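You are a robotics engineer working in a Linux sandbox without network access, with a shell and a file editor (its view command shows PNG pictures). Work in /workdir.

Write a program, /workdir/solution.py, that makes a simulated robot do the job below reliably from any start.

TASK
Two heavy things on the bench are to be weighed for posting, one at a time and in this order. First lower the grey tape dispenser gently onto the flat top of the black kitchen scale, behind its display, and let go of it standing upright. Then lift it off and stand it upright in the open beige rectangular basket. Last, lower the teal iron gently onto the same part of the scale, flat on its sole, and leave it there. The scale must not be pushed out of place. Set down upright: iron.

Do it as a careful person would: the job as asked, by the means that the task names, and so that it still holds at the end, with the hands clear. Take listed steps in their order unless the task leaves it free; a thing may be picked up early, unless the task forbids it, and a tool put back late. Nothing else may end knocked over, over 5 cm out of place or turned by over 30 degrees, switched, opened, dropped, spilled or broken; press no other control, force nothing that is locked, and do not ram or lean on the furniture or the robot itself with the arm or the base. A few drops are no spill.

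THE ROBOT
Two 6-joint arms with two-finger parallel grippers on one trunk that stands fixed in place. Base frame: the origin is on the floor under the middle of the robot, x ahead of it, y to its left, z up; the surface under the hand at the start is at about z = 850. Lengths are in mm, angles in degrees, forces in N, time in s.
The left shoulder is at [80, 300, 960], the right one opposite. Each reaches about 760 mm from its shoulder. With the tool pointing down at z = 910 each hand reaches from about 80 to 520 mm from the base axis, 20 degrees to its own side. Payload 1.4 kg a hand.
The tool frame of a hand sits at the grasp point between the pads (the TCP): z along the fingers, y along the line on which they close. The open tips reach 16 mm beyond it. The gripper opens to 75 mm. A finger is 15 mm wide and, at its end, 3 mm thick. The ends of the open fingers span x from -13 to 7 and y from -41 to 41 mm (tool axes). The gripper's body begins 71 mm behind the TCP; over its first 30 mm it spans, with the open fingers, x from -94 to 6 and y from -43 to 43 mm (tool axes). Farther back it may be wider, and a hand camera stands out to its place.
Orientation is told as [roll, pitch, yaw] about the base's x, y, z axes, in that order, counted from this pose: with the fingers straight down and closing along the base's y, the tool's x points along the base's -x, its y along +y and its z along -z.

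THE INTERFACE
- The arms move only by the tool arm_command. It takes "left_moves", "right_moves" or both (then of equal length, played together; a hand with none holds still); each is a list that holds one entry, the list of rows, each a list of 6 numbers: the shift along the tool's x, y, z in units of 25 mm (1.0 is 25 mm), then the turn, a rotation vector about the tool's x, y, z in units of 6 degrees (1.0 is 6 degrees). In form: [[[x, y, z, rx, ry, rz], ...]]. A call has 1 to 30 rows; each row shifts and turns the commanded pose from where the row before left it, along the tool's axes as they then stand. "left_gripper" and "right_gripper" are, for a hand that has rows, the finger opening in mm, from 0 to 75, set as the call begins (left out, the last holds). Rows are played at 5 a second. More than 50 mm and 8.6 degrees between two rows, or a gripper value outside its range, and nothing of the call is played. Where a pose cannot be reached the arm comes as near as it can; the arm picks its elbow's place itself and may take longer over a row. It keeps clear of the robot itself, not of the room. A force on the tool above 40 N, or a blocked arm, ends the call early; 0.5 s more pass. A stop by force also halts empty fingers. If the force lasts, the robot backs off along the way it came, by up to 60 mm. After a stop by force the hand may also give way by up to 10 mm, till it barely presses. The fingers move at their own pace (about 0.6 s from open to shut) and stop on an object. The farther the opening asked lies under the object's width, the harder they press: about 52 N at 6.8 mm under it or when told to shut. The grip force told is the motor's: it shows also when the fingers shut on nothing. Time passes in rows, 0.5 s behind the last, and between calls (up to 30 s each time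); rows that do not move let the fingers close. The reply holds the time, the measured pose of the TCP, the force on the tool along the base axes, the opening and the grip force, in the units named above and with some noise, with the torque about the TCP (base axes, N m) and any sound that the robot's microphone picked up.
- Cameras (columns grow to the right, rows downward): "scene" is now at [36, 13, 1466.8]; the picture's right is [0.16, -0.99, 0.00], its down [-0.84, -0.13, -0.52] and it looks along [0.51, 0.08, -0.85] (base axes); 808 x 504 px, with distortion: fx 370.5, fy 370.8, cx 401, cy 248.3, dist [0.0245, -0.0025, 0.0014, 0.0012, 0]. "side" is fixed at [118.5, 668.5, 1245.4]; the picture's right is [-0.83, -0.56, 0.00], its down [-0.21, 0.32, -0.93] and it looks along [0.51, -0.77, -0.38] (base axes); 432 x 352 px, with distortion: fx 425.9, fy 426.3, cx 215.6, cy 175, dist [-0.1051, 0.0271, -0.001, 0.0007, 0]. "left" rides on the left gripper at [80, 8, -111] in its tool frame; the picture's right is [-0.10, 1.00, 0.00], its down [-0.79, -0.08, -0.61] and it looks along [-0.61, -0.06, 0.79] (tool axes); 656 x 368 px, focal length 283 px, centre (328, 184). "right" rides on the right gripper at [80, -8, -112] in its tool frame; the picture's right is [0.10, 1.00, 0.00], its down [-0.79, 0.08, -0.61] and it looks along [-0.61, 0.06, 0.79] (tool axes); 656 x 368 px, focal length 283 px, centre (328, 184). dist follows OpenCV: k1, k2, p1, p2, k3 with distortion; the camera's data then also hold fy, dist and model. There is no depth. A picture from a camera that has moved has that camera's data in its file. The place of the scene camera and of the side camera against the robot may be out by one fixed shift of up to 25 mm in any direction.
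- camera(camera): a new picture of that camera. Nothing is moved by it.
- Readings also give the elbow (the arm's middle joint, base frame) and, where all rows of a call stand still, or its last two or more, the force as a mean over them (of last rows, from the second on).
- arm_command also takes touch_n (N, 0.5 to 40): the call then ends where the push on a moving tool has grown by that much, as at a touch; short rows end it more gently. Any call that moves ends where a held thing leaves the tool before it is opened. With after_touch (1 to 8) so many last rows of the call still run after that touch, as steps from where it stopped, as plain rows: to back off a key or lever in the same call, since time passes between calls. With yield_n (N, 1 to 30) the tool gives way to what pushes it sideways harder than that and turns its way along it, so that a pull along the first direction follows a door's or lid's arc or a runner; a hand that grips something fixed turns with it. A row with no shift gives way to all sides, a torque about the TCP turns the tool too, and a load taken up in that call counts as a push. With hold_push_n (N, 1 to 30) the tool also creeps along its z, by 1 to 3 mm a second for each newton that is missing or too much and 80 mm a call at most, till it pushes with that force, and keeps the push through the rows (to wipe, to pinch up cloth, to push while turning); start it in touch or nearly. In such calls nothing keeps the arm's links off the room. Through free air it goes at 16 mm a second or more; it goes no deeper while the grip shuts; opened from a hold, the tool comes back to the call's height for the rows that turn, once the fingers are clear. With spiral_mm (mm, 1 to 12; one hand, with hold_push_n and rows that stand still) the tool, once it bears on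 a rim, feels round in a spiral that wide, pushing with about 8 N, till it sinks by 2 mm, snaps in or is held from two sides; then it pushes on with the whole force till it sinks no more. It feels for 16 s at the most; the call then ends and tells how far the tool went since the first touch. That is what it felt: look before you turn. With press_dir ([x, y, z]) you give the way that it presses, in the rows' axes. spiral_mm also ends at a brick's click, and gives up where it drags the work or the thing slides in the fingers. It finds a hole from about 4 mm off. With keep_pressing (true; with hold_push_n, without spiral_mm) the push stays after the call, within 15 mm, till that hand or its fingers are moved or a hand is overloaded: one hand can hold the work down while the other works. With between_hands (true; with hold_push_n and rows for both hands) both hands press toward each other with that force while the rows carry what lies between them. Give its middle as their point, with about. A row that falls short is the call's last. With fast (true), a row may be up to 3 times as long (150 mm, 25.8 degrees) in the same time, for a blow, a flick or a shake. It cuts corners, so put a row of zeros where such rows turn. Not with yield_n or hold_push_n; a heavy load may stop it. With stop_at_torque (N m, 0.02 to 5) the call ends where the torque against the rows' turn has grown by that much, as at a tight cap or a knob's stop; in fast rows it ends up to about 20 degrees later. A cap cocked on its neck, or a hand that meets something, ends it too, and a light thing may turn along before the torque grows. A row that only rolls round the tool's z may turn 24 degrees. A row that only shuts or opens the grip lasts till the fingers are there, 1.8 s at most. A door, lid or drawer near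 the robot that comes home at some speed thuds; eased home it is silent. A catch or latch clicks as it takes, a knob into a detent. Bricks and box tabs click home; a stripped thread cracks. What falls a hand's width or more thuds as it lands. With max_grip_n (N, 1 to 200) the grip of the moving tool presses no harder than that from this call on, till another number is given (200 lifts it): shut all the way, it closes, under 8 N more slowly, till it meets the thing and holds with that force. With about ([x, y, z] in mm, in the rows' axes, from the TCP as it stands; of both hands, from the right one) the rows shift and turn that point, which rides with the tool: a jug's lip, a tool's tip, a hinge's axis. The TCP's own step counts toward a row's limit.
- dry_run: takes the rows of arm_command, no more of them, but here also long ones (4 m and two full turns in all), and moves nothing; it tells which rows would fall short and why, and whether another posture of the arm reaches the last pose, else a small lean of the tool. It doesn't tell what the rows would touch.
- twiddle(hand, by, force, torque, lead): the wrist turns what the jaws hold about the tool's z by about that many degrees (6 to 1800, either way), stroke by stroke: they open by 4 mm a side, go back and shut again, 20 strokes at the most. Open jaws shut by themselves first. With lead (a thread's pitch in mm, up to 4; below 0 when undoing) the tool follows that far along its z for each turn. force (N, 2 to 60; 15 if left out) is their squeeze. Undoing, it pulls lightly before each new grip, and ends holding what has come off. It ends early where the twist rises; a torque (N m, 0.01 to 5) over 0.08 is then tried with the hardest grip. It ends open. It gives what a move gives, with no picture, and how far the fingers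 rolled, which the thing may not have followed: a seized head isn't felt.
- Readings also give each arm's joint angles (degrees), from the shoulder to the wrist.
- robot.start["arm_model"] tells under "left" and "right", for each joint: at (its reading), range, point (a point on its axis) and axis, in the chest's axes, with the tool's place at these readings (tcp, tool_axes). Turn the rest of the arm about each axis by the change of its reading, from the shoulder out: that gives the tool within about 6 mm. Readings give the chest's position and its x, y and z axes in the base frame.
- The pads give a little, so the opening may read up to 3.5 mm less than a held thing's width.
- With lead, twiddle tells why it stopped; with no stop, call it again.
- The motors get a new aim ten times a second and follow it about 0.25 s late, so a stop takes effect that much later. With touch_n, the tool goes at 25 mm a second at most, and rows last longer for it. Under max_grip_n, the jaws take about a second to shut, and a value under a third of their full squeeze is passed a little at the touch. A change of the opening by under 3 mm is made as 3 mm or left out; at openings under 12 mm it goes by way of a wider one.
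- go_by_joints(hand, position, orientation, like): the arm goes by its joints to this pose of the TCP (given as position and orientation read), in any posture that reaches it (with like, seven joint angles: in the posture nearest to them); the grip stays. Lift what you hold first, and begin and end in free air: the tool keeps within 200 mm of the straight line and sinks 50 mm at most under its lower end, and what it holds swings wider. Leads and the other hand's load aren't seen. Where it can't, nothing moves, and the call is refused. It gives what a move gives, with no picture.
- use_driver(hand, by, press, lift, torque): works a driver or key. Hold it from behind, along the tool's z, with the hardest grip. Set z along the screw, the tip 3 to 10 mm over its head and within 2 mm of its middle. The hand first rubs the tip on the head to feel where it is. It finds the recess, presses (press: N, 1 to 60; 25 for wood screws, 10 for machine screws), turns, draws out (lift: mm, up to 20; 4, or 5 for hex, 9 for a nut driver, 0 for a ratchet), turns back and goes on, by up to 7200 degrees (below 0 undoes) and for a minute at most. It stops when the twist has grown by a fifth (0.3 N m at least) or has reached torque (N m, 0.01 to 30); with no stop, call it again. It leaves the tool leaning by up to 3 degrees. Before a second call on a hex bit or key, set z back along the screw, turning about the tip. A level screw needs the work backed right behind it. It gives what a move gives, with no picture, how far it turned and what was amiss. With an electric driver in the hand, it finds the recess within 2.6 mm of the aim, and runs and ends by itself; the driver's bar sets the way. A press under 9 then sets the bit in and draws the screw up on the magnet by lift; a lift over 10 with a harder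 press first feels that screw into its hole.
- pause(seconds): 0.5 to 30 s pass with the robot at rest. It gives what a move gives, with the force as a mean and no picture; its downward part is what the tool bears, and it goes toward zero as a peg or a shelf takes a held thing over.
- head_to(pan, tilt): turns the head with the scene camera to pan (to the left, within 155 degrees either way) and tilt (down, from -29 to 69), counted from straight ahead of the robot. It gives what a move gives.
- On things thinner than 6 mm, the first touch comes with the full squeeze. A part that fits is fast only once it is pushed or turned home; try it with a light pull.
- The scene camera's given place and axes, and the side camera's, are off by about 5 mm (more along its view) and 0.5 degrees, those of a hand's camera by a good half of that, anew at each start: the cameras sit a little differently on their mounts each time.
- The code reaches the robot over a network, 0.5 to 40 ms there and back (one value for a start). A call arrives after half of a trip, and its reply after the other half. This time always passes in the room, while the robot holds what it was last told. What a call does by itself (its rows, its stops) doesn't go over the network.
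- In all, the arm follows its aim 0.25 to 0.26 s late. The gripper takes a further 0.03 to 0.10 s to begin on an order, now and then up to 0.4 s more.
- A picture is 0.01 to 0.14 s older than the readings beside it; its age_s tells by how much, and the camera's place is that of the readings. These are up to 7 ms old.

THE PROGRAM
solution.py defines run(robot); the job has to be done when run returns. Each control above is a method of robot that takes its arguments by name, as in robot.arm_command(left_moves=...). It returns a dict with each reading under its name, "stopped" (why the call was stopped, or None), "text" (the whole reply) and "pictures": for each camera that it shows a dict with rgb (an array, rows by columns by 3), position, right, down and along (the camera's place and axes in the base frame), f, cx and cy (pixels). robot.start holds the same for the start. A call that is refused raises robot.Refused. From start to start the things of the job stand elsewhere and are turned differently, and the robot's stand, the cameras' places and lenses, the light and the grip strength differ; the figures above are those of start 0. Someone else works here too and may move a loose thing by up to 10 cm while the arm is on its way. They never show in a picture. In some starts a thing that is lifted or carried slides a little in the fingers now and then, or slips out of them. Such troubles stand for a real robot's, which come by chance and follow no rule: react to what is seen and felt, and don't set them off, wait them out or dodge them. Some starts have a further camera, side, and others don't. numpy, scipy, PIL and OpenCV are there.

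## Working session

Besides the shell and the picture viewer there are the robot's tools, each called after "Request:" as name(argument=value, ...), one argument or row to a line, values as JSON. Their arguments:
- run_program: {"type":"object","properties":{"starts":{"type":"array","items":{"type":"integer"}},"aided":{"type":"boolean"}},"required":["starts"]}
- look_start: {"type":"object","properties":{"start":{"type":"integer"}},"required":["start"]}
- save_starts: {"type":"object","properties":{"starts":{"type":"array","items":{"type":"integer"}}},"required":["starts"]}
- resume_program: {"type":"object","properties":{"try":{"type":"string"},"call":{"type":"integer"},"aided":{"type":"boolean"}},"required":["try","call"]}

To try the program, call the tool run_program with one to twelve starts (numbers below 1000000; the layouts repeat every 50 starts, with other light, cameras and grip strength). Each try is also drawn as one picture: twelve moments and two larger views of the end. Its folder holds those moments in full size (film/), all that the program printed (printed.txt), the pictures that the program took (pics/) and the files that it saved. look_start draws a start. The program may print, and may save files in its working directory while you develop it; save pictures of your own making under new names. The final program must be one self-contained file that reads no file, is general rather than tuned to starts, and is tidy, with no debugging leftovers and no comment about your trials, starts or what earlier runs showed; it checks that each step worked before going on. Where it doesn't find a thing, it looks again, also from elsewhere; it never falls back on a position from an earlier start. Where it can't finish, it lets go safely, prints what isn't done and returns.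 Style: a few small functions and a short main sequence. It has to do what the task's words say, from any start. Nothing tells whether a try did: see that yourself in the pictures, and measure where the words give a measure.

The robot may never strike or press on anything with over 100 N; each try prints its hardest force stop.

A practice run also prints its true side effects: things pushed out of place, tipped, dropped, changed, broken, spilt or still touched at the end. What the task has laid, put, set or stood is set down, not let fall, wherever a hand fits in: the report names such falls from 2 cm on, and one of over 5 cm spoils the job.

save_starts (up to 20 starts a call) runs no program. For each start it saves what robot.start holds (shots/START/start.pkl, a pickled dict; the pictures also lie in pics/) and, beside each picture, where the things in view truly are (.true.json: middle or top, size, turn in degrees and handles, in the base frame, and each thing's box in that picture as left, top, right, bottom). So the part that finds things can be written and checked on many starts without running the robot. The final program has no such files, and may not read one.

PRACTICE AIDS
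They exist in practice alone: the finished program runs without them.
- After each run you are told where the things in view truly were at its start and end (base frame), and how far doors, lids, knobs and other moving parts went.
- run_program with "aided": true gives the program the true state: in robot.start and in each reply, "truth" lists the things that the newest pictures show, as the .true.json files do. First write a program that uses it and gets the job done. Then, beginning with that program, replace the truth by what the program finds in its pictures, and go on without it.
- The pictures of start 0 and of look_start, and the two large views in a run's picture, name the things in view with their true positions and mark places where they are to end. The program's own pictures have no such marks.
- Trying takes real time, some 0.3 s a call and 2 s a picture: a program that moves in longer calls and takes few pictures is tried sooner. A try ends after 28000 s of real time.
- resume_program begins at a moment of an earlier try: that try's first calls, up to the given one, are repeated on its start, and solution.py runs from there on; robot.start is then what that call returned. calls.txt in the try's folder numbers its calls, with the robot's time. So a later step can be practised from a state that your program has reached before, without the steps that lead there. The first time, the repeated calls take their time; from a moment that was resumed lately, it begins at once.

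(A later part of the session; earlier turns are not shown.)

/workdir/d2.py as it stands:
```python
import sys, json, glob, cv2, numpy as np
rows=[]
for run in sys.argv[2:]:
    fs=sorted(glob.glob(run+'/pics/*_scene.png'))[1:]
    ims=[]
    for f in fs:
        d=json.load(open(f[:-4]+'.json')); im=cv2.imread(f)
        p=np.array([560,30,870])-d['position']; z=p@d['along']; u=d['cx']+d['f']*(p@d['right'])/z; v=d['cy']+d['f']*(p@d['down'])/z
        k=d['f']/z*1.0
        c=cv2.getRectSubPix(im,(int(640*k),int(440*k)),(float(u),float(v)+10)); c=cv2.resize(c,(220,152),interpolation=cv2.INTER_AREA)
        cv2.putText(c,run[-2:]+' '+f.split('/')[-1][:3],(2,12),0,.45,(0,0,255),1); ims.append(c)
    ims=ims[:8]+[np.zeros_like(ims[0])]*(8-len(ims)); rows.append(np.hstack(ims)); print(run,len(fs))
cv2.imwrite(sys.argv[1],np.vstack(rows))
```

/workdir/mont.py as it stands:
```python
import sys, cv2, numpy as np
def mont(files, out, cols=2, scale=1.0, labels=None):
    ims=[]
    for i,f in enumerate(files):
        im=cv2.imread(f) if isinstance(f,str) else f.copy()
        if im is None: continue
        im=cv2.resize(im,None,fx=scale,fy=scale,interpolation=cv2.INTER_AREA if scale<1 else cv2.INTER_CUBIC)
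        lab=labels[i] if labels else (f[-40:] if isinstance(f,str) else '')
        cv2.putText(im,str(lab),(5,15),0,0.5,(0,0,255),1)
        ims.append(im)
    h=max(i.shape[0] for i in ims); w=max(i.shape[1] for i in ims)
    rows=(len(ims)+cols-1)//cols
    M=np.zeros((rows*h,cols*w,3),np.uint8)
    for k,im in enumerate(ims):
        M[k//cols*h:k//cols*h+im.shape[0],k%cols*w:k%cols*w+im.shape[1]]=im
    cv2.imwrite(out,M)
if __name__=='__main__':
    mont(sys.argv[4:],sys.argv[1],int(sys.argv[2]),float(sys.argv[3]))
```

View /workdir/tmp/a.png

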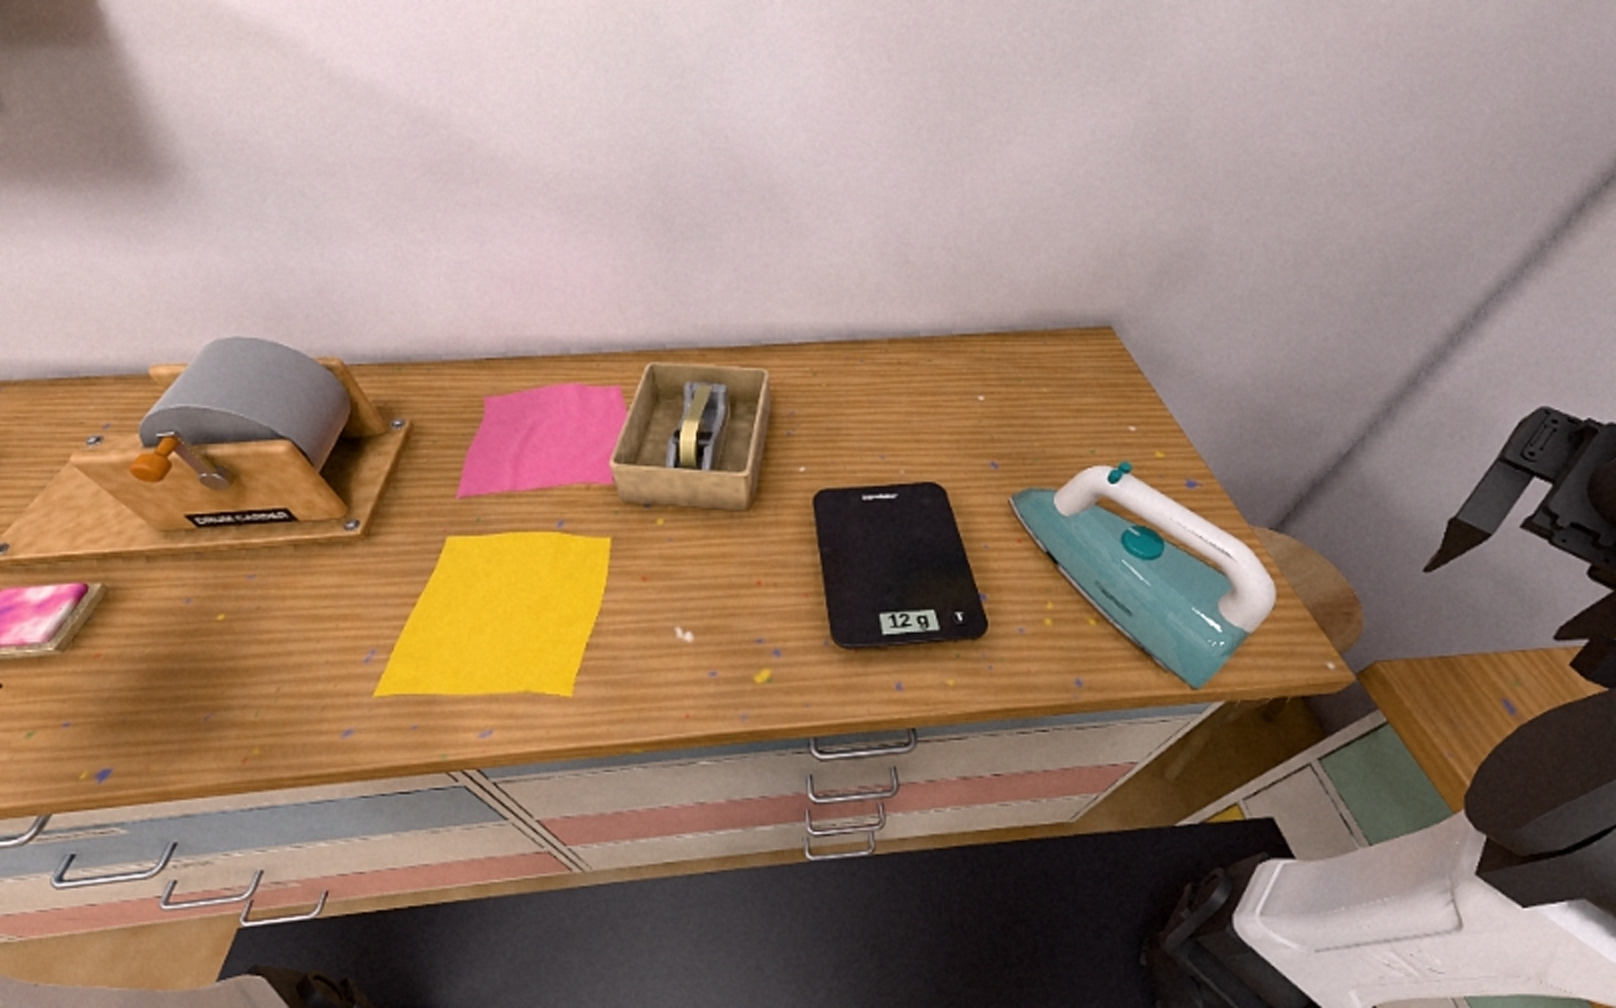

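```bash
cd /workdir && ls runs/067* runs/066*; cat runs/067*/out.txt | cut -c1-220 | head -150; cat src/x12.py src/wrap.py src/dev.py
```

```text
runs/066_start213808:
calls.txt
film
film.png
log.pkl
out.txt
printed.txt
solution.py

runs/067_start213808:
calls.txt
film
film.png
log.pkl
out.txt
pics
printed.txt
solution.py
  7 137.3 survey             |ir[ 4 10  0]-0 |di[-7 10 10]-1 LEAN24/21
  9 149.8 examine basket     m0.80 n289 x 5.2 d[-0.9 -8.6 -7.9] |sc[4 9 0]-0 |ba[6 3 0]1 z850 t0
 11 152.2 examine basket     m0.81 n406 x 1.0 d[ 1.  -2.1  1.3] |sc[4 8 0]-0 |ba[6 1 0]1 z850 t0
PLAN left dispenser ['basket'] 64.9 [26.  0. 38.] 58 spot [12.  0.] -132
      review ('dispenser', np.float64(0.38), np.float64(0.52), np.True_, array([61.,  9.]))
 13 156.3 examine dispenser  m0.50 n202 x 0.1 d[ 0.6 -1.3  3.2] |sc[4 3 0]-0 |di[-32  50  12]9 z850 t21
Trouble: the dispenser is not where it was.
 15 159.8 relaxed            off[0. 0. 0.] [-0.  0.  0.]
 21 173.6 survey             |sc[4 1 0]-0 |ba[5 0 0]0 |ir[ 5 -2  0]-0 |di[-6 -4 11]-0 LEAN21/21
 23 182.7 examine basket     m0.84 n236 x 0.9 d[-1.1 -3.3  0.3] |sc[ 5 -1  0]-0 |ba[ 4 -2  0]0 z850 t0
 25 185.1 examine basket     m0.85 n295 x 0.2 d[ 0.4 -0.7  0.7] |sc[ 6 -1  0]-0 |ba[ 5 -3  0]0 z850 t0
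PLAN left dispenser ['basket'] 1.24 [34.  0. 67.] 66 spot [ 0. -6.] 12
 27 188.6 examine dispenser  m0.74 n178 x 0.7 d[-0.9 -2.8 -0.8] |sc[ 6 -1  0]-0 |di[-7 -8 12]-1 z850 t21
 29 192.1 examine dispenser  m0.64 n229 x 0.6 d[-0.5 -2.1 -0.5] |sc[ 5 -1  0]-0 |di[-7 -9 11]-1 z850 t21
   !! wide 30.6 [34.  -0.2 66.2]
 39 218.3 held dispenser     m0.93 n457 x 0.0 d[0. 0. 0.] w25 grip[35.2 -1.4 67.6] rot[ 0. -0.  0.] seen sc0.0 ba0.0 ir0.0 |sc[ 5 -1  0]-0 |di[12 -7 17]-5 z850 t47
Trouble: the held thing left the tool.
Trouble: the dispenser is not in the hand.
 43 223.7 relaxed            off[0. 0. 0.] [-0. -0. -0.]
 50 240.2 survey             |sc[7 0 0]-0 |ba[14  0  0]-0 |ir[ 7 -3  0]-1 |di[ 3 -9  7]-2 LEAN35/46
 53 251.7 examine basket     m0.80 n227 x 3.1 d[-5.4 -4.5 -0.4] |sc[8 0 0]-0 |ba[11 -2  0]0 z850 t0
 55 254.1 examine basket     m0.84 n281 x 0.4 d[-0.7 -0.8  0.6] |sc[8 0 0]-0 |ba[10 -2  0]0 z850 t0
PLAN left dispenser ['basket'] 2.28 [34.  0. 67.] 66 spot [0. 0.] 6
 57 258.2 examine dispenser  m0.57 n159 x 0.9 d[ 0.1 -2.1  0.9] |sc[8 0 0]-0 |di[-14 -14  21]-1 z850 t46
 59 262.3 examine dispenser  m0.56 n217 x 1.3 d[ 0.  -3.5  0.4] |sc[8 0 0]-0 |di[-14 -15  21]-1 z850 t46
 64 272.1 held dispenser     m0.94 n457 x 0.0 d[0. 0. 0.] w19 grip[34.6 -5.  63.5] rot[-0.  0. -0.] seen ba0.0 ir0.4 |sc[8 0 0]-0 |di[-15 -15  25]0 z850 t45
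 84 287.7 held dispenser     m0.68 n457 x 0.0 d[0. 0. 0.] w19 grip[34.6 -5.  63.5] rot[0. 0. 0.] seen sc0.9 ba0.6 ir0.5 |sc[7 0 0]-0 |di[ 3 -7 -1]0 z895 t0
 94 296.4 over               off[1.9 0.4 0.4] [ 0.3 -0.3  0.3]
 95 296.4 held dispenser     m0.67 n457 x 0.0 d[0.5 0.  0.5] w19 grip[35.1 -5.  63.5] rot[-0.   0.5  0. ] seen ba0.0 ir0.7 |sc[7 0 0]-0 |di[ 7 -8 14]0 z932 t10
Trouble: the basket is not where it was.
 97 296.4 held dispenser     m0.67 n457 x 0.0 d[ 0.5 -0.5 -0.5] w19 grip[35.1 -5.  63. ] rot[ 0. -1. -0.] seen ba0.0 ir0.7 |sc[7 0 0]-0 |di[ 8 -9 17]0 z932 t10
100 300.4 held dispenser     m0.65 n457 x 0.0 d[0. 0. 0.] w19 grip[34.6 -5.  63.5] rot[-0.   0.5  0. ] seen ba0.0 ir0.7 |sc[7 0 0]-0 |di[  7 -10  12]0 z936 t8
109 308.4 over               off[ 0.  -0.6 -0.1] [ 0.1 -0.3 -0. ]
110 308.4 held dispenser     m0.69 n457 x 0.0 d[0. 0. 0.] w19 grip[34.6 -5.  63.5] rot[-0. -0. -0.] seen sc0.9 ba0.6 ir0.5 |sc[7 1 0]-0 |di[ 4 -9 -2]0 z897 t0
112 317.7 near               off[0.3 0.8 0.3] [-0.1  0.   0.3]
113 320.4 touch              off[ 1.2 -1.5  5.1] [-1.4 -1.9 -0.8]
114 322.9 borne              off[1.1 0.4 0.2] [-2.4 -3.  -1.8]
116 325.9 relaxed            off[0. 0. 0.] [-0.  0.  0.]
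122 340.5 survey             |sc[ 4 -3  0]-0 |ba[ 4 -4  0]-1 |ir[ 4 -5  0]-1 |di[ -4 -10  11]-1 LEAN19/36
124 350.3 examine basket     m0.88 n273 x 1.7 d[ 2.1 -3.5 -3.4] |sc[ 4 -3  0]-0 |ba[ 6 -6  0]-1 z850 t0
126 352.7 examine basket     m0.84 n345 x 0.9 d[-0.4 -0.8 -1.9] |sc[ 4 -3  0]-0 |ba[ 6 -6  0]-1 z850 t0
PLAN left dispenser ['basket'] 1.46 [34.  0. 67.] 66 spot [  0. -12.] 18
      review ('dispenser', np.float64(0.65), np.float64(0.65), np.False_, array([0., 0.]))
128 356.6 examine dispenser  m0.35 n177 x 1.0 d[-2.3  0.   0. ] |sc[ 4 -3  0]-0 |di[ -4 -10  10]-3 z850 t36
      review ('dispenser', np.float64(0.51), np.float64(0.54), np.False_, array([31.,  8.]))
130 359.7 examine dispenser  m0.68 n217 x 2.5 d[-12.8  -7.4   7.4] |sc[ 4 -3  0]-0 |di[-17 -17  17]-4 z850 t36
135 371.5 held dispenser     m0.95 n454 x 0.0 d[0. 0. 0.] w19 grip[34.1  3.3 70. ] rot[-0.  0. -0.] seen ba0.0 ir0.0 |sc[ 4 -3  0]-0 |di[-18 -16   9]-1 z850 t33
138 378.8 held dispenser     m0.63 n454 x 0.0 d[ 0.5 -0.5 -1.5] w19 grip[34.6  3.2 69.5] rot[-0.  -1.5  0.1] seen sc0.7 ba0.7 ir0.4 |sc[ 5 -3  0]-0 |di[  8 -11  -2]2 z899 t5
150 388.9 over               off[ 1.4  0.9 -0.3] [ 0.1 -0.1  0.5]
151 388.9 held dispenser     m0.55 n454 x 0.0 d[0. 0. 0.] w19 grip[34.1  3.3 70. ] rot[ 0.   1.5 -0.1] seen ba0.8 |sc[ 5 -3  0]-0 |di[16 -9  7]2 z931 t8
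154 391.7 above              off[-0.1 -0.4  0.2] [-0.1 -0.1 -0. ]
165 399.9 in                 off[1.6 0.1 1.6] [-0.3 -0.8  0.1]
172 405.0 near               off[ 0.1 -0.3  0.2] [-0.  -0.  -0.2]
181 411.6 touch              off[ 2.1 -0.5 -4.3] [-0.4 -1.2  0. ]
182 414.1 borne              off[ 1.9 -1.3 -8.2] [-0.8 -1.  -0. ]
184 416.8 relaxed            off[0. 0. 0.] [-0.  0. -0.]
190 431.8 survey             |sc[ 4 -4  0]-0 |ba[ 4 -4  0]-1 |ir[ 3 -6  0]-1 |di[ 8 -7  0]0
192 435.2 survey             |sc[ 4 -4  0]-1 |ba[ 4 -4  0]-1 |ir[ 3 -6  0]-1 |di[ 7 -6  0]0
END 435.2

STEPS = STEPS[1:2]
_run0 = _run
def _run(robot):
    r = robot.pause(seconds=.5)
    r['pictures'] = {side: robot.robot.camera(camera=side)['pictures'][side] for side in BASES}
    robot.start = robot.log[0] = r
    _run0(robot)


# ---- development wrapper
import sys, pickle, traceback
np.set_printoptions(precision=1, suppress=True, linewidth=220)
_NM = {'scale': 'kitchen scale', 'iron': 'iron', 'dispenser': 'tape dispenser', 'basket': 'scrap basket'}
class _Spy:
    def __init__(s, robot):
        s.robot = robot; s.start = robot.start; s.Refused = robot.Refused; s.log = []; s.truth = {}; s.t = 0; s.keep(robot.start)
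    def keep(s, r):
        s.log.append(r); s.t = r.get('t', s.t); s.truth.update({t['name']: t for t in r.get('truth', []) if 'centre' in t})
        odd = [(k, v) for k, v in r.items() if 'sound' in k or 'hear' in k or 'reach' in k or 'micro' in k]
        if r.get('stopped') or odd: print('   !!', s.t, r.get('stopped'), odd)
        return r
    def __getattr__(s, name):
        def call(**kw):
            r = getattr(s.robot, name)(**kw); r['call'] = (name, kw); return s.keep(r)
        return call
def _true(name):
    t = _spy.truth.get(_NM[name])
    return t and standing(t['centre'][0], t['centre'][1], t['foot_top_z'][0], t['yaw'] + 90 * (name == 'scale'))
def note(label, tracker, arm=None, view=None, grip=None, goal=None, seen=None, pose=None):
    o = f'{len(_spy.log) - 1:3d} {_spy.t:5.1f} {label:18s}'
    _spy.log[-1].setdefault('notes', []).append((label, {k: v.copy() for k, v in tracker.places.items()}, view.pose if view else pose, arm and arm.pose))
    if view is not None: d = tracker.debug; o += f' m{d[1]:.2f} n{d[2]:3d} x{d[4]:4.1f} d{d[3][:3]}'
    if grip is not None:
        g = inv(tracker.places[label.split()[1]]) @ arm.pose; o += f' w{arm.opening:.0f} grip{g[:3, 3]} rot{np.degrees(rotvec(g @ inv(grip)))}'
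    if seen is not None: o += ' seen ' + ' '.join(f'{k[:2]}{v:.1f}' for k, v in seen.items() if v is not None)
    if goal is not None: e = offset(arm.pose, goal); o += f' off{e[:3]} {np.degrees(e[3:])}'
    for n in (tracker.places if view is not None or arm is None else []):
        T = _true(n)
        if T is not None and (n in label or arm is None or n == 'scale'):
            o += f' |{n[:2]}{(tracker.places[n] - T)[:3, 3].round().astype(int)}{wrap(yaw_of(tracker.places[n]) - yaw_of(T), 180):.0f}'
            if arm is None and _spy.truth[_NM[n]]['tilt'] + lean_of(tracker.places[n]) > 2: o += f' LEAN{lean_of(tracker.places[n]):.0f}/{_spy.truth[_NM[n]]["tilt"]}'
            if n in label: o += f' z{T[2, 3]:.0f} t{_spy.truth[_NM[n]]["tilt"]}'
    S = _true('scale')
    if S is not None:
        _spy.scale0 = getattr(_spy, 'scale0') if 'scale0' in vars(_spy) else S
        d = gap(S, _spy.scale0)
        if d[0] > 1.5 or d[1] > 1.5: o += f' SCALE{d[0]:.0f}/{d[1]:.0f}'; _spy.scale0 = S
    print(o)
_run = run
def run(robot):
    global _spy
    sys.stdout = open('out.txt', 'w', buffering=1); _spy = _Spy(robot)
    try: _run(_spy)
    except Exception: traceback.print_exc(file=sys.stdout)
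    finally: print('END', _spy.t); pickle.dump(_spy.log, open('log.pkl', 'wb'))
import sys,pickle,glob,json
from track import *
np.set_printoptions(precision=1,suppress=True,linewidth=220)
NM={'scale':'kitchen scale','iron':'iron','dispenser':'tape dispenser','basket':'scrap basket'}
def rpose(r,h):
    T=shift(*r[h+'_position']); T[:3,:3]=Rotation.from_euler('xyz',r[h+'_orientation'],degrees=True).as_matrix(); return T@DOWN
def tpose(t): return standing(t['centre'][0],t['centre'][1],t['foot_top_z'][0],t['yaw']+(90 if t['name']=='kitchen scale' else 0))
def views(run,cam=None,first=False):
    log=pickle.load(open(run+'/log.pkl','rb')); out=[]; last=None; T={}
    for k,r in enumerate(log):
        if 't' in r: last=r
        T=dict(T,**{t['name']:t for t in r.get('truth',[]) if 'centre' in t})
        for t in r.get('truth',[]):
            if t['name']=='scrap basket' and 'top' in t and t['name'] not in T: T[t['name']]=dict(t,centre=t['top'],foot_top_z=[850],yaw=t.get('yaw',0))
        for c,p in r.get('pictures',{}).items():
            if (k==0 and not first) or (cam and c not in cam): continue
            v=View(p); v.name=c; v.read=last; v.truth=T; v.run=run; v.k=k
            if c in('left','right'): v.tool=rpose(last,c); v.hide(finger_parts(last[c+'_width']),v.tool,8)
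            v.camera=c; v.robot_mask=v.hidden.copy()
            if c in BASES: v.joints=joints_for(c,v.tool)[0]
            out.append(v)
    return out
def draw(v,parts,T,img=None,s=1,col=(255,0,0)):
    img=cv2.resize(v.rgb,None,fx=s,fy=s,interpolation=cv2.INTER_CUBIC) if img is None else img
    for p in v.pixels(outline(v,parts,T)[0]):
        u,w=((p+.5)*s-.5).round().astype(int); img[w:w+1+(s>1),u:u+1+(s>1)]=col
    return img
def save(ims,out,cols=2,scale=1.0,labels=None):
    sys.path.insert(0,'/workdir'); from mont import mont
    mont([np.ascontiguousarray(i[...,::-1]) for i in ims],out,cols,scale,labels)
```

```bash
cd /workdir && cat src/track.py; sed -n 1,270p src/see.py
```

```text
from see import *
# ---------------------------------------------------------------- keeping track

JOINT_DOUBT = np.diag(np.radians([.6, .9, .5, 1.2, 1.0, 2.0]) ** 2)
JOINT_PLAY = np.diag(np.radians([.12, .2, .2, .5, .5, .7]) ** 2)
ERROR_DOUBTS = {'scene camera': spread(13, .6), 'left camera': spread((1.6, 2, 3), .3), 'right camera': spread((1.6, 2, 3), .3),
                'left': JOINT_DOUBT, 'right': JOINT_DOUBT}


class Tracker:
    """A Kalman filter over the poses of the things, the errors of the cameras' mounts and those of the arms' joints."""

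    def __init__(self):
        self.places = {}
        self.errors = {key: np.zeros(6) for key in ERROR_DOUBTS}
        self.slots = {key: slice(6 * i, 6 * i + 6) for i, key in enumerate([*ERROR_DOUBTS, *SHAPES])}
        self.doubt = block_diag(*ERROR_DOUBTS.values(), np.zeros((6 * len(SHAPES),) * 2))

    def loosen(self, key, doubt):
        self.doubt[self.slots[key], self.slots[key]] += doubt

    def put(self, name, T, doubt):
        self.places[name] = T
        self.doubt[self.slots[name]] = self.doubt[:, self.slots[name]] = 0
        self.loosen(name, doubt)

    def true_tool(self, side, q):
        return tool_at(side, q + np.degrees(self.errors[side]))

    def correct(self, view):
        """Give the view the pose that its camera is believed to have."""
        view.pose = view.told @ frame(*np.split(self.errors[view.camera + ' camera'], 2))
        if view.camera in BASES:
            view.pose = self.true_tool(view.camera, view.joints) @ inv(tool_at(view.camera, view.joints)) @ view.pose

    def seen_from(self, view, name):
        """A thing's pose against the camera of a view, which stays the same while that camera's error is learnt."""
        self.correct(view)
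        return inv(view.pose) @ self.places[name]

    def mask(self, view, name, place):
        """Hide what is in front of a thing at that place: the robot, and the nearer parts of the other things."""
        self.correct(view)
        view.hidden = view.robot_mask.copy()

        def distance(T, part):
            return np.linalg.norm(apply(T, part.points).mean(0) - view.pose[:3, 3])
        own = distance(place, SOLIDS[name][0]) if name in FOOTPRINTS else np.inf
        for other, T in without(self.places, name, 'scale').items():
            view.hide([p for p in (SOLIDS if other == 'basket' else SHAPES)[other] if distance(T, p) < own], T, 3)

    def sensitivity(self, view, T, name):
        """How the seen pose T of a thing (or of the fingers, with no name) depends on the filter's state."""
        H = np.zeros((6, len(self.doubt)))
        H[:, self.slots[view.camera + ' camera']] = -lever(view.pose, T) @ block_diag(view.pose[:3, :3], view.pose[:3, :3])
        if name:
            H[:, self.slots[name]] = np.eye(6)
        if name and view.camera in BASES:
            H[:, self.slots[view.camera]] = -lever(tool_at(view.camera, view.joints), T) @ jacobian(view.camera, view.joints)
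        return H

    def weigh(self, view, parts, T, name):
        """Fit a thing near its believed pose T and, if it is there, learn from that.

        Returns the share of its outline that matches: 0 if it is not there, None if too little of it is in view."""
        H = self.sensitivity(view, T, name)
        ray = np.r_[T[:3, 3] - view.pose[:3, 3], 0, 0, 0]
        doubt = H @ self.doubt @ H.T + spread(.003 * np.linalg.norm(ray) + .4, .6) + np.outer(ray, ray) * .007 ** 2
        starts = [None] + ([slide(view, parts, T, 45, 1)[0]] if np.trace(doubt[:3, :3]) > 12 ** 2 else [])
        found, left, matched, count = max((fit(view, parts, T, doubt, start) for start in starts), key=lambda result: result[2])
        change = offset(found, T)
        self.debug = (name, matched, count, change, change @ inv(doubt) @ change, found)  # DEBUG
        if count < 25:
            return None
        if matched < .35 or change @ inv(doubt) @ change > 30:
            return 0.0
        gain = self.doubt @ H.T @ inv(doubt)
        self.doubt -= gain @ (doubt - left) @ gain.T
        for key in self.errors:
            self.errors[key] += gain[self.slots[key]] @ change
        for key in self.places:
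            self.places[key] = displaced(self.places[key], gain[self.slots[key]] @ change)
        return matched

    def observe(self, view, name):
        self.mask(view, name, self.places[name])
        return self.weigh(view, SHAPES[name], self.places[name], name)

    def observe_fingers(self, view, opening):
        """The fingertips' place in the picture tells how the hand's camera sits."""
        self.correct(view)
        view.hidden = np.zeros_like(view.robot_mask)
        view.hidden[205:] = 1
        return self.weigh(view, fingertip_parts(opening), self.true_tool(view.camera, view.joints), None)

    def rivals(self, name, T):
        """Poses that are easily mistaken for T: further along the thing's length, or on and off an edge that is near."""
        along = [resting(name, T @ shift(x), self.places) for x in (-90, -60, -30, 30, 60, 90)]
        around = [resting(name, shift(10 * np.cos(a), 10 * np.sin(a)) @ T, self.places) for a in np.arange(8) * np.pi / 4]
        around += [resting(name, shift(z=z) @ T, self.places) for z in (-RIM, RIM)]
        return along + [S for S in around if gap(S, T)[1] > 5]

    def review(self, view, name, guesses):
        """Change over to one of the guesses if it fits clearly better than the believed pose. Returns the best score."""
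        unsure, slack = (spread(4, 1.5), 25) if view.camera in BASES else (spread((3, 3, .5), 0), 10)
        rated = []
        for T in [self.places[name], *guesses]:
            self.mask(view, name, T)
            T, score = rate(view, SHAPES[name], T, rest_doubt(T) + unsure)
            rated.append((T, score - gap(T, self.places[name])[0] / 4000))
        (held, least), (T, score) = rated[0], max(rated, key=lambda found: found[1])
        changed = score > max(least + .06, .5) and max(np.array(gap(T, held)) / (slack, 5)) > 1
        self.reviewed = (name, round(least, 2), round(score, 2), changed, np.round(gap(T, held)))  # DEBUG
        if changed:
            self.put(name, resting(name, T, self.places) if view.camera in BASES else T, 9 * rest_doubt(T))
        return score

    def find(self, view, name):
        """Look for a thing in a scene picture, near its last place and everywhere else; returns whether it was found."""
        known = name in self.places
        if known:
            self.loosen(name, spread((4, 4, 0), (0, 0, 3)))
            if name not in FOOTPRINTS and (self.observe(view, name) or 0) > .5:
                return True
        self.correct(view)
        view.hidden = view.robot_mask.copy()
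        T, before = search(view, name, self.places), dict(self.places)
        if not known:
            self.put(name, T, 36 * rest_doubt(T))
        guesses = [T, *self.rivals(name, T), *self.rivals(name, self.places[name])] if name in FOOTPRINTS else [T]
        if self.review(view, name, guesses) < (.42 if known else .55):
            self.places.clear()
            self.places.update(before)
            return False
        self.observe(view, name)
        self.loosen(name, spread((9, 9, 0), (0, 0, 4)) * (name == 'basket'))
        return True
from plan import *
# ---------------------------------------------------------------- seeing

# log(red/green), log(green/blue) and log brightness against those of the bench top; then their spreads
COLOURS = {'wood': (0, 0, 0, .04, .09, .45), 'shade': (.05, .1, -.8, .07, .2, .4),
           'beige': (-.09, -.13, -.05, .035, .075, .4), 'tape': (-.2, -.11, .1, .045, .09, .4),
           'olive': (-.15, .12, -.15, .04, .11, .4), 'grey': (-.28, -.52, -.2, .06, .09, .33),
           'black': (-.24, -.48, -1.35, .11, .22, .33), 'white': (-.27, -.5, .5, .06, .08, .25),
           'teal': (-.65, -.5, 0, .14, .08, .4), 'deep': (-1.6, -.55, -.7, .35, .12, .5),
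           'yellow': (-.12, .95, 0, .08, .35, .4), 'pink': (.35, -.8, .3, .15, .15, .4)}
KNOB_WEIGHT = 4  # from near, the iron's deep teal knobs count for more than its glossy flanks, which mirror the bench


def colour_chances(log, close_up, woods):
    """For each colour of a part, a map of the chance that a pixel shows it; `woods` gathers the bench's colour as seen."""
    hue = np.dstack([log[..., 0] - log[..., 1], log[..., 1] - log[..., 2], log.mean(2)])
    wood = (np.abs(hue[..., 0] - .33) < .17) & (np.abs(hue[..., 1] - .65) < .33) & (hue[..., 2] > 3.9)
    woods.append(np.median(hue[wood], 0) if wood.mean() > .03 else np.float32([.28, .5, 4.7]))
    hue -= np.r_[np.median(woods, 0)[:2], woods[-1][2]]
    like = {name: (1 + (((hue - np.float32(c[:3])) / np.float32(c[3:])) ** 2).sum(2) / 6) ** -4.5 / float(np.prod(c[3:])) ** .5
            for name, c in COLOURS.items()}
    total = sum(like.values())
    p = {name: value / total for name, value in like.items()}
    darker = expit((cv2.GaussianBlur(hue[..., 2], (0, 0), 3 if close_up else 2) - hue[..., 2]) / .03)
    return dict(p, display=p['white'] + p['grey'] + p['teal'], plate=p['black'] + close_up * p['grey'],
                grey=p['grey'] + p['white'] + .8 * close_up * p['black'], handle=p['grey'] + p['white'],
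                tape=p['tape'] + p['olive'], beige=p['beige'] + p['tape'], finger=expit(-5 * (hue[..., 2] + .75)),
                hollow=darker * sum(p[name] for name in ('beige', 'tape', 'olive', 'shade', 'wood')))


class View:
    """An undistorted picture with its camera's pose; `hidden` marks pixels that tell nothing."""

    def __init__(self, picture, woods=None):
        self.focal = np.array([picture['f'], picture.get('fy', picture['f'])], float)
        self.centre = np.array([picture['cx'], picture['cy']], float)
        self.rgb = np.ascontiguousarray(picture['rgb'])
        if 'dist' in picture:
            matrix = np.vstack([np.c_[np.diag(self.focal), self.centre], [0, 0, 1]])
            self.rgb = cv2.undistort(self.rgb, matrix, np.array(picture['dist'], float))
        axes = np.array([picture['right'], picture['down'], picture['along']]).T
        self.told = self.pose = frame(picture['position'], Rotation.from_matrix(axes).as_rotvec())
        self.log = np.log(cv2.GaussianBlur(self.rgb.astype(np.float32), (0, 0), 0.7) + 6)
        self.close_up = 'dist' not in picture
        self.chance = colour_chances(self.log, self.close_up, [] if woods is None else woods)
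        self.hidden = np.zeros(self.rgb.shape[:2], np.uint8)

    def pixels(self, camera_points):
        return camera_points[..., :2] / np.maximum(camera_points[..., 2:], 1) * self.focal + self.centre

    def project(self, points):
        return self.pixels(apply(inv(self.pose), points))

    def rays(self, pixels):
        return np.c_[(pixels - self.centre) / self.focal, np.ones(len(pixels))]

    def hide(self, parts, T, margin):
        for part in parts:
            points = apply(inv(self.pose) @ T, part.points)
            if points[:, 2].max() > 8:
                hull = cv2.convexHull(self.pixels(points).clip(-9999, 9999).astype(np.int32))
                cv2.fillConvexPoly(self.hidden, hull, 1)
                cv2.polylines(self.hidden, [hull], True, 1, 2 * margin)


def sample(image, pixels, outside=0):
    u, v = (pixels[..., i].astype(np.float32) for i in (0, 1))
    return cv2.remap(image, u, v, cv2.INTER_LINEAR, borderValue=outside)


def depths(view, parts, T, pixels):
    """How far behind each pixel each of the parts lies; a last row stands for the background."""
    camera = inv(T) @ view.pose
    rays = view.rays(pixels) @ camera[:3, :3].T
    rows = []
    for part in parts:
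        slope = rays @ part.planes[:, :3].T
        t = -(part.planes @ camera[:, 3]) / np.where(slope == 0, 1e-9, slope)
        enter, leave = np.where(slope < 0, t, 0).max(1), np.where(slope >= 0, t, np.inf).min(1)
        rows.append(np.where((enter < leave) & (enter > 0), enter, np.inf))
    return np.array([*rows, np.full(len(rays), 1e6)])


def outline(view, parts, T):
    """Points (camera frame) where a colour of the thing ends, their normals in the picture, and that colour."""
    points, normals, owner = [np.zeros((0, 3))], [np.zeros((0, 2))], [np.zeros(0, int)]
    for i, part in enumerate(parts):
        corners = apply(inv(view.pose) @ T, part.points)
        if corners[:, 2].min() < 8:
            continue
        a = corners[cv2.convexHull(view.pixels(corners).astype(np.float32), returnPoints=False)[:, 0]]
        b = np.roll(a, -1, 0)
        side = view.pixels(b) - view.pixels(a)
        length = np.linalg.norm(side, axis=1) + 1e-9
        ends = np.r_[0, np.cumsum(length)]
        along = np.arange(1.2, ends[-1], 2.5)
        k = np.searchsorted(ends, along) - 1
        t = ((along - ends[k]) / length[k])[:, None]
        t = t * a[k, 2:] / (t * a[k, 2:] + (1 - t) * b[k, 2:])
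        points.append(a[k] * (1 - t) + b[k] * t)
        normals.append((side / length[:, None])[k, ::-1] * [1, -1])
        owner.append(np.full(len(k), i))
    points, normals, owner = map(np.concatenate, (points, normals, owner))
    pixels = view.pixels(points)
    keep = ((pixels > 3) & (pixels < np.array(view.hidden.shape[::-1]) - 4)).all(1)
    keep[keep] = view.hidden[tuple(pixels[keep, ::-1].round().astype(int).T)] == 0
    points, normals, owner, pixels = points[keep], normals[keep], owner[keep], pixels[keep]
    colours = np.array([part.colour for part in parts] + [''])
    keep = depths(view, parts, T, pixels - .5 * normals).argmin(0) == owner
    keep &= colours[depths(view, parts, T, pixels + .8 * normals).argmin(0)] != colours[owner]
    return points[keep], normals[keep], colours[owner[keep]]


def seek_edges(view, points, normals, colours, reach):
    """For each outline point the offset (pixels) to where its colour is seen to end, and a weight; then the share that match."""
    steps = np.arange(-2.5 * reach - 3, 2.5 * reach + 3.01, .5)
    pixels = view.pixels(points)[:, None] + steps[:, None] * normals[:, None]
    profile = np.zeros(pixels.shape[:2], np.float32)
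    for colour in set(colours):
        profile[colours == colour] = sample(view.chance[colour], pixels[colours == colour])
    taps = np.arange(-6, 7)
    kernel = -np.sign(taps) * (1 - np.abs(taps) / (taps[-1] + 1.5))
    kernel /= kernel.clip(0).sum()
    drop = ndimage.correlate1d(profile, kernel, axis=1, mode='nearest').clip(0)
    inside = ndimage.correlate1d(profile, kernel.clip(0), axis=1, mode='nearest')
    change = np.linalg.norm(ndimage.correlate1d(sample(view.log, pixels), kernel, axis=1, mode='nearest'), axis=2)
    like = evidence = np.maximum(drop, .8 * inside * change / (change + .25)) ** 4 * (sample(view.hidden, pixels, 1) == 0)
    if reach < 2:
        contrast = np.linalg.norm(np.gradient(sample(view.rgb.astype(np.float32), pixels), axis=1), axis=2)
        like = np.sqrt(like * like.max(1, keepdims=True)) * (contrast / (contrast.max(1, keepdims=True) + 2)) ** 4
    like = like * np.exp(-.5 * (steps / reach) ** 2)
    peak = like * (np.abs(steps - steps[like.argmax(1), None]) < 2.1)
    near = evidence[:, np.abs(steps) < 1.6].max(1)
    matched = np.average(near / (near + .03), weights=np.where(view.close_up & (colours == 'deep'), KNOB_WEIGHT, 1))
    return (peak * steps).sum(1) / (peak.sum(1) + 1e-9), like.max(1) / (like.max(1) + .03), float(matched)


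def fit(view, parts, T, doubt, start=None):
    """Move the pose T, whose covariance is `doubt`, till the outline lies on the seen edges.

    Returns the pose, its covariance, the share of the outline that matches, and the number of outline points."""
    change = np.zeros(6) if start is None else offset(start, T)
    reach = None
    while True:
        found = displaced(T, change)
        points, normals, colours = outline(view, parts, found)
        if len(points) < 12:
            return found, doubt, 0.0, len(points)
        scaled = normals * view.focal / points[:, 2:]
        push = np.c_[scaled, -(scaled * points[:, :2]).sum(1) / points[:, 2]] @ view.pose[:3, :3].T
        J = np.c_[push, np.cross(apply(view.pose, points) - found[:3, 3], push)]
        reach = .7 * reach if reach else np.clip(1.5 * np.sqrt((J @ doubt * J).sum(1).mean()), 3, 20 if start is None else 6)
        offsets, weights, matched = seek_edges(view, points, normals, colours, max(reach, 1.5))
        step = np.zeros(6)
        for _ in range(6):
            w = weights / (1 + ((offsets - J @ step) / (.6 * max(reach, 1.5))) ** 2) / (1.5 * max(reach, 2)) ** 2
            left = inv(J.T @ (J * w[:, None]) + inv(doubt))
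            step = left @ (J.T @ (w * offsets) - inv(doubt) @ change)
        change = change + step
        if reach < 1.2:
            return displaced(T, change), left, matched, len(points)


def slide(view, parts, T, radius, stiff_height=1e4):
    """Slide the thing over its level by up to `radius` mm to where its colours fit best.

    Returns that pose, and the pixels that speak for it less those against it as a share of its area."""
    corners = apply(T, np.concatenate([part.points for part in parts]))
    middle = corners.mean(0)
    depth = apply(inv(view.pose), [middle])[0, 2]
    size = np.array(view.hidden.shape[::-1])
    low, high = (f(view.project(corners), 0).clip(-size // 4, size + size // 4) for f in (np.min, np.max))
    if depth < 30 or (high - low).min() < 4:
        return T, 0.0
    stride = max(1.0, np.sqrt((high - low).prod()) / 36)
    low, high = low - 4 * stride, high + 4 * stride
    extra = int(min(radius * view.focal[0] / depth, size[1]) / stride)
    cells = np.mgrid[-extra:(high - low)[1] // stride + 1 + extra, -extra:(high - low)[0] // stride + 1 + extra]
    pixels = low + stride * np.dstack(cells[::-1])
    inner = pixels[extra:pixels.shape[0] - extra, extra:pixels.shape[1] - extra]
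    colours = np.array([part.colour.replace('hollow', 'beige') for part in parts] + [''])
    shown = colours[depths(view, parts, T, inner.reshape(-1, 2)).argmin(0)].reshape(inner.shape[:2])
    chance = {colour: sample(view.chance[colour], pixels) for colour in set(colours) - {'', 'handle'}}
    own, clear = np.minimum(sum(chance.values()), 1), sample(view.hidden, pixels, 1) == 0
    votes = sum(cv2.matchTemplate((p + 1.2 * own - 1) * clear, np.float32(shown == colour), cv2.TM_CCORR)
                for colour, p in chance.items())
    around = ndimage.binary_dilation(shown != '', iterations=4) & (shown == '')
    votes -= cv2.matchTemplate(1.5 * own * clear, np.float32(around), cv2.TM_CCORR)
    best = (np.array(np.unravel_index(votes.argmax(), votes.shape))[::-1] - extra) * stride
    ray = view.pose[:3, :3] @ view.rays(view.project([middle]) + best)[0]
    weighted = ray * [1, 1, stiff_height]
    moved = view.pose[:3, 3] + ray * (weighted @ (middle - view.pose[:3, 3])) / (weighted @ ray) - middle
    area = np.float32(np.isin(shown, list(chance)))
    seen = cv2.matchTemplate(np.float32(clear), area, cv2.TM_CCORR).ravel()[votes.argmax()]
    return shift(*moved) @ T, float(votes.max() / max(1, seen, area.sum() / 2))


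def likely_places(view, parts, count=4):
    """Places over the bench where the thing's two main colours gather."""
    xs, ys = np.arange(250, 930, 6.0), np.arange(-650, 500, 6.0)
    x, y = grid(xs, ys)
    pixels = view.project(np.c_[x, y, np.full(len(x), BENCH + 30)]).reshape(len(xs), len(ys), 2)
    amount = 1
    for colour in list(dict.fromkeys(part.colour for part in parts if part.colour not in ('handle', 'hollow')))[:2]:
        chance = ndimage.grey_opening(sample(view.chance[colour], pixels) * (sample(view.hidden, pixels, 1) == 0), 2)
        amount = amount * (ndimage.gaussian_filter(chance, 5) - ndimage.gaussian_filter(chance, 16)).clip(0)
    peaks = np.flatnonzero(amount == ndimage.maximum_filter(amount, 15))
    return [(x[k], y[k]) for k in peaks[np.argsort(-amount.ravel()[peaks])][:count]]


def rate(view, parts, T, doubt):
    """Fit a thing near T; returns the pose, and a score from its outline and its colours."""
    T, _, matched, count = fit(view, parts, T, doubt)
    return T, (matched + slide(view, parts, T, 0)[1] / 4) * min(1, count / 60)


def rest_doubt(T):
    """Covariance of a pose at rest that is only roughly known."""
    return spread((5, 5, 3), (3, 3, 8)) if lean_of(T) > 2 else spread((5, 5, .1), (.1, .1, 8))


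def search(view, name, places):
    """Look for a thing all over the bench; returns the pose that fits best."""
    parts, results = SHAPES[name], []
    spots = likely_places(view, parts)
    for heading in range(0, 360, 40):
        guesses = [standing(x, y, BENCH + 6, heading + more) for x, y in spots for more in (0, 10, 20, 30)]
        T, _ = max((slide(view, parts, T, 50) for T in guesses), key=lambda found: found[1])
        for height in (0, RIM) if support_at(T, places) == 'basket' else (0,):
            rest = slide(view, parts, resting(name, shift(z=height) @ T, places), 25 + height / 2)[0]
            results.append(rate(view, parts, rest, rest_doubt(rest)))
    return max(results, key=lambda found: found[1])[0]


def grain(view, blur):
    """The direction of the edge at each pixel, as a vector at twice its angle that is about 1 long on a clear edge."""
    v, u = np.gradient(cv2.GaussianBlur(view.log, (0, 0), 1), axis=(0, 1))
    field = np.dstack([(u * u - v * v).sum(2), (2 * u * v).sum(2)]) / ((u * u + v * v).sum(2, keepdims=True) + .015 ** 2)
    return cv2.GaussianBlur(field, (0, 0), blur)


class Hold:
    """Follows a thing's slide between the pads, by the edges that it showed in the hand's camera when it was gripped."""

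    SEARCHES = ((4, np.arange(-8, 9, 2), np.arange(0, 46, 1.5), np.arange(-18, 19, 1.5)), (1.5, *[np.arange(-2, 2.1, .5)] * 3))

    def __init__(self, view, parts, tool, grip, opening):
        field = grain(view, 1)
        pixels = np.argwhere(np.linalg.norm(field, axis=2) > .4)[::5, ::-1]
        depth = depths(view, parts, tool @ inv(grip), pixels).min(0)
        own = np.flatnonzero(depth < depths(view, finger_parts(opening - 4), tool, pixels).min(0))
        own = own[::len(own) // 500 + 1]
        self.points, self.grain = view.rays(pixels[own]) * depth[own, None], field[tuple(pixels[own, ::-1].T)]
        self.first = self.grip = grip

    def grip_in(self, view, tool):
        """The tool's pose in the thing's frame, as a later picture shows it."""
        mount, down = inv(view.pose) @ tool, -self.first[2, :3] * (1, 0, 1)
        best = np.zeros(3)
        for blur, *steps in self.SEARCHES:
            tries = np.transpose(grid(*steps)) + best
            slides = shift(*(tries[:, :2] @ [np.cross(down, (0, 1, 0)), down]).T) @ turn('y', tries[:, 2])
            seen = sample(grain(view, blur), view.pixels(apply(mount @ slides @ inv(mount), self.points)))
            likeness = (seen * self.grain).sum((1, 2)) / (self.grain ** 2).sum()
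            scores = likeness - np.linalg.norm(tries * (2.5, 1, 1.5), axis=1) / 700
            best = tries[scores.argmax()]
        self.debug = (scores.max(), len(self.points), best, 0)  # DEBUG
        if scores.max() > .3:
            self.grip = self.first @ inv(slides[scores.argmax()])
        return self.grip
```

```bash
cd /workdir && python d2.py tmp/m.png runs/067_start213808 && python - <<'E'
import cv2,glob
fs=sorted(glob.glob('runs/067_start213808/pics/*.png')); print([f.split('/')[-1] for f in fs])
import sys; sys.path.insert(0,'.')
from mont import mont
sel=[f for f in fs if any(k in f for k in ['007_scene','027_left','029_left','039_left','050_scene','057_left','059_left','064_left','084_left'])]
mont([cv2.imread(f) for f in sel],'tmp/m.png',3,0.8,[f.split('/')[-1] for f in sel])
E
```

```text
runs/067_start213808 6
['088_left.png', '089_right.png', '096_scene.png', '099_left.png', '101_left.png', '103_left.png', '113_scene.png', '116_left.png', '118_left.png', '120_left.png', '122_left.png', '135_left.png', '147_scene.png', '150_left.png', '153_left.png', '155_left.png', '157_left.png', '163_left.png', '184_left.png', '195_left.png', '196_scene.png', '197_left.png', '200_left.png', '210_left.png', '224_scene.png', '226_left.png', '228_left.png', '230_left.png', '233_left.png', '238_left.png', '242_left.png', '255_left.png', '296_scene.png', '298_scene.png']Traceback (most recent call last):
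  File "<stdin>", line 6, in <module>
  File "/workdir/mont.py", line 11, in mont
    h=max(i.shape[0] for i in ims); w=max(i.shape[1] for i in ims)
ValueError: max() iterable argument is empty
```

View /workdir/tmp/m.png

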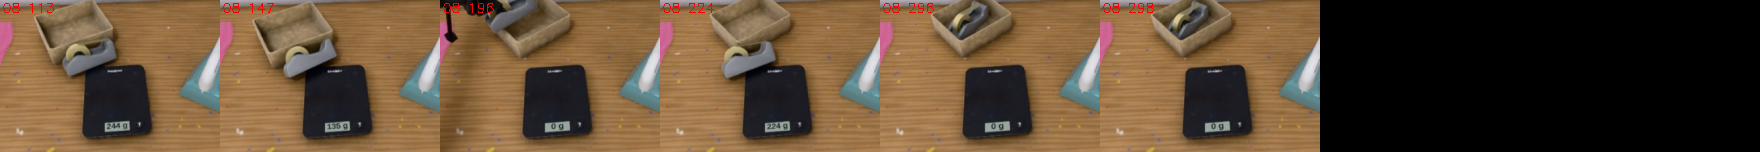

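```bash
cd /workdir && python - <<'E'
import cv2,glob
fs=sorted(glob.glob('runs/067_start213808/pics/*.png'))
import sys; sys.path.insert(0,'.')
from mont import mont
sel=[f for f in fs if any(k in f for k in ['096_scene','120_left','122_left','135_left','147_scene','157_left','163_left','184_left','196_scene'])]
ims=[]
for f in sel:
    im=cv2.imread(f)
    if 'scene' in f: im=cv2.resize(im[130:314,230:558],None,fx=2,fy=2,interpolation=cv2.INTER_CUBIC)
    ims.append(im)
mont(ims,'tmp/m.png',3,0.9,[f.split('/')[-1] for f in sel])
E
```

```text
(no output)
```

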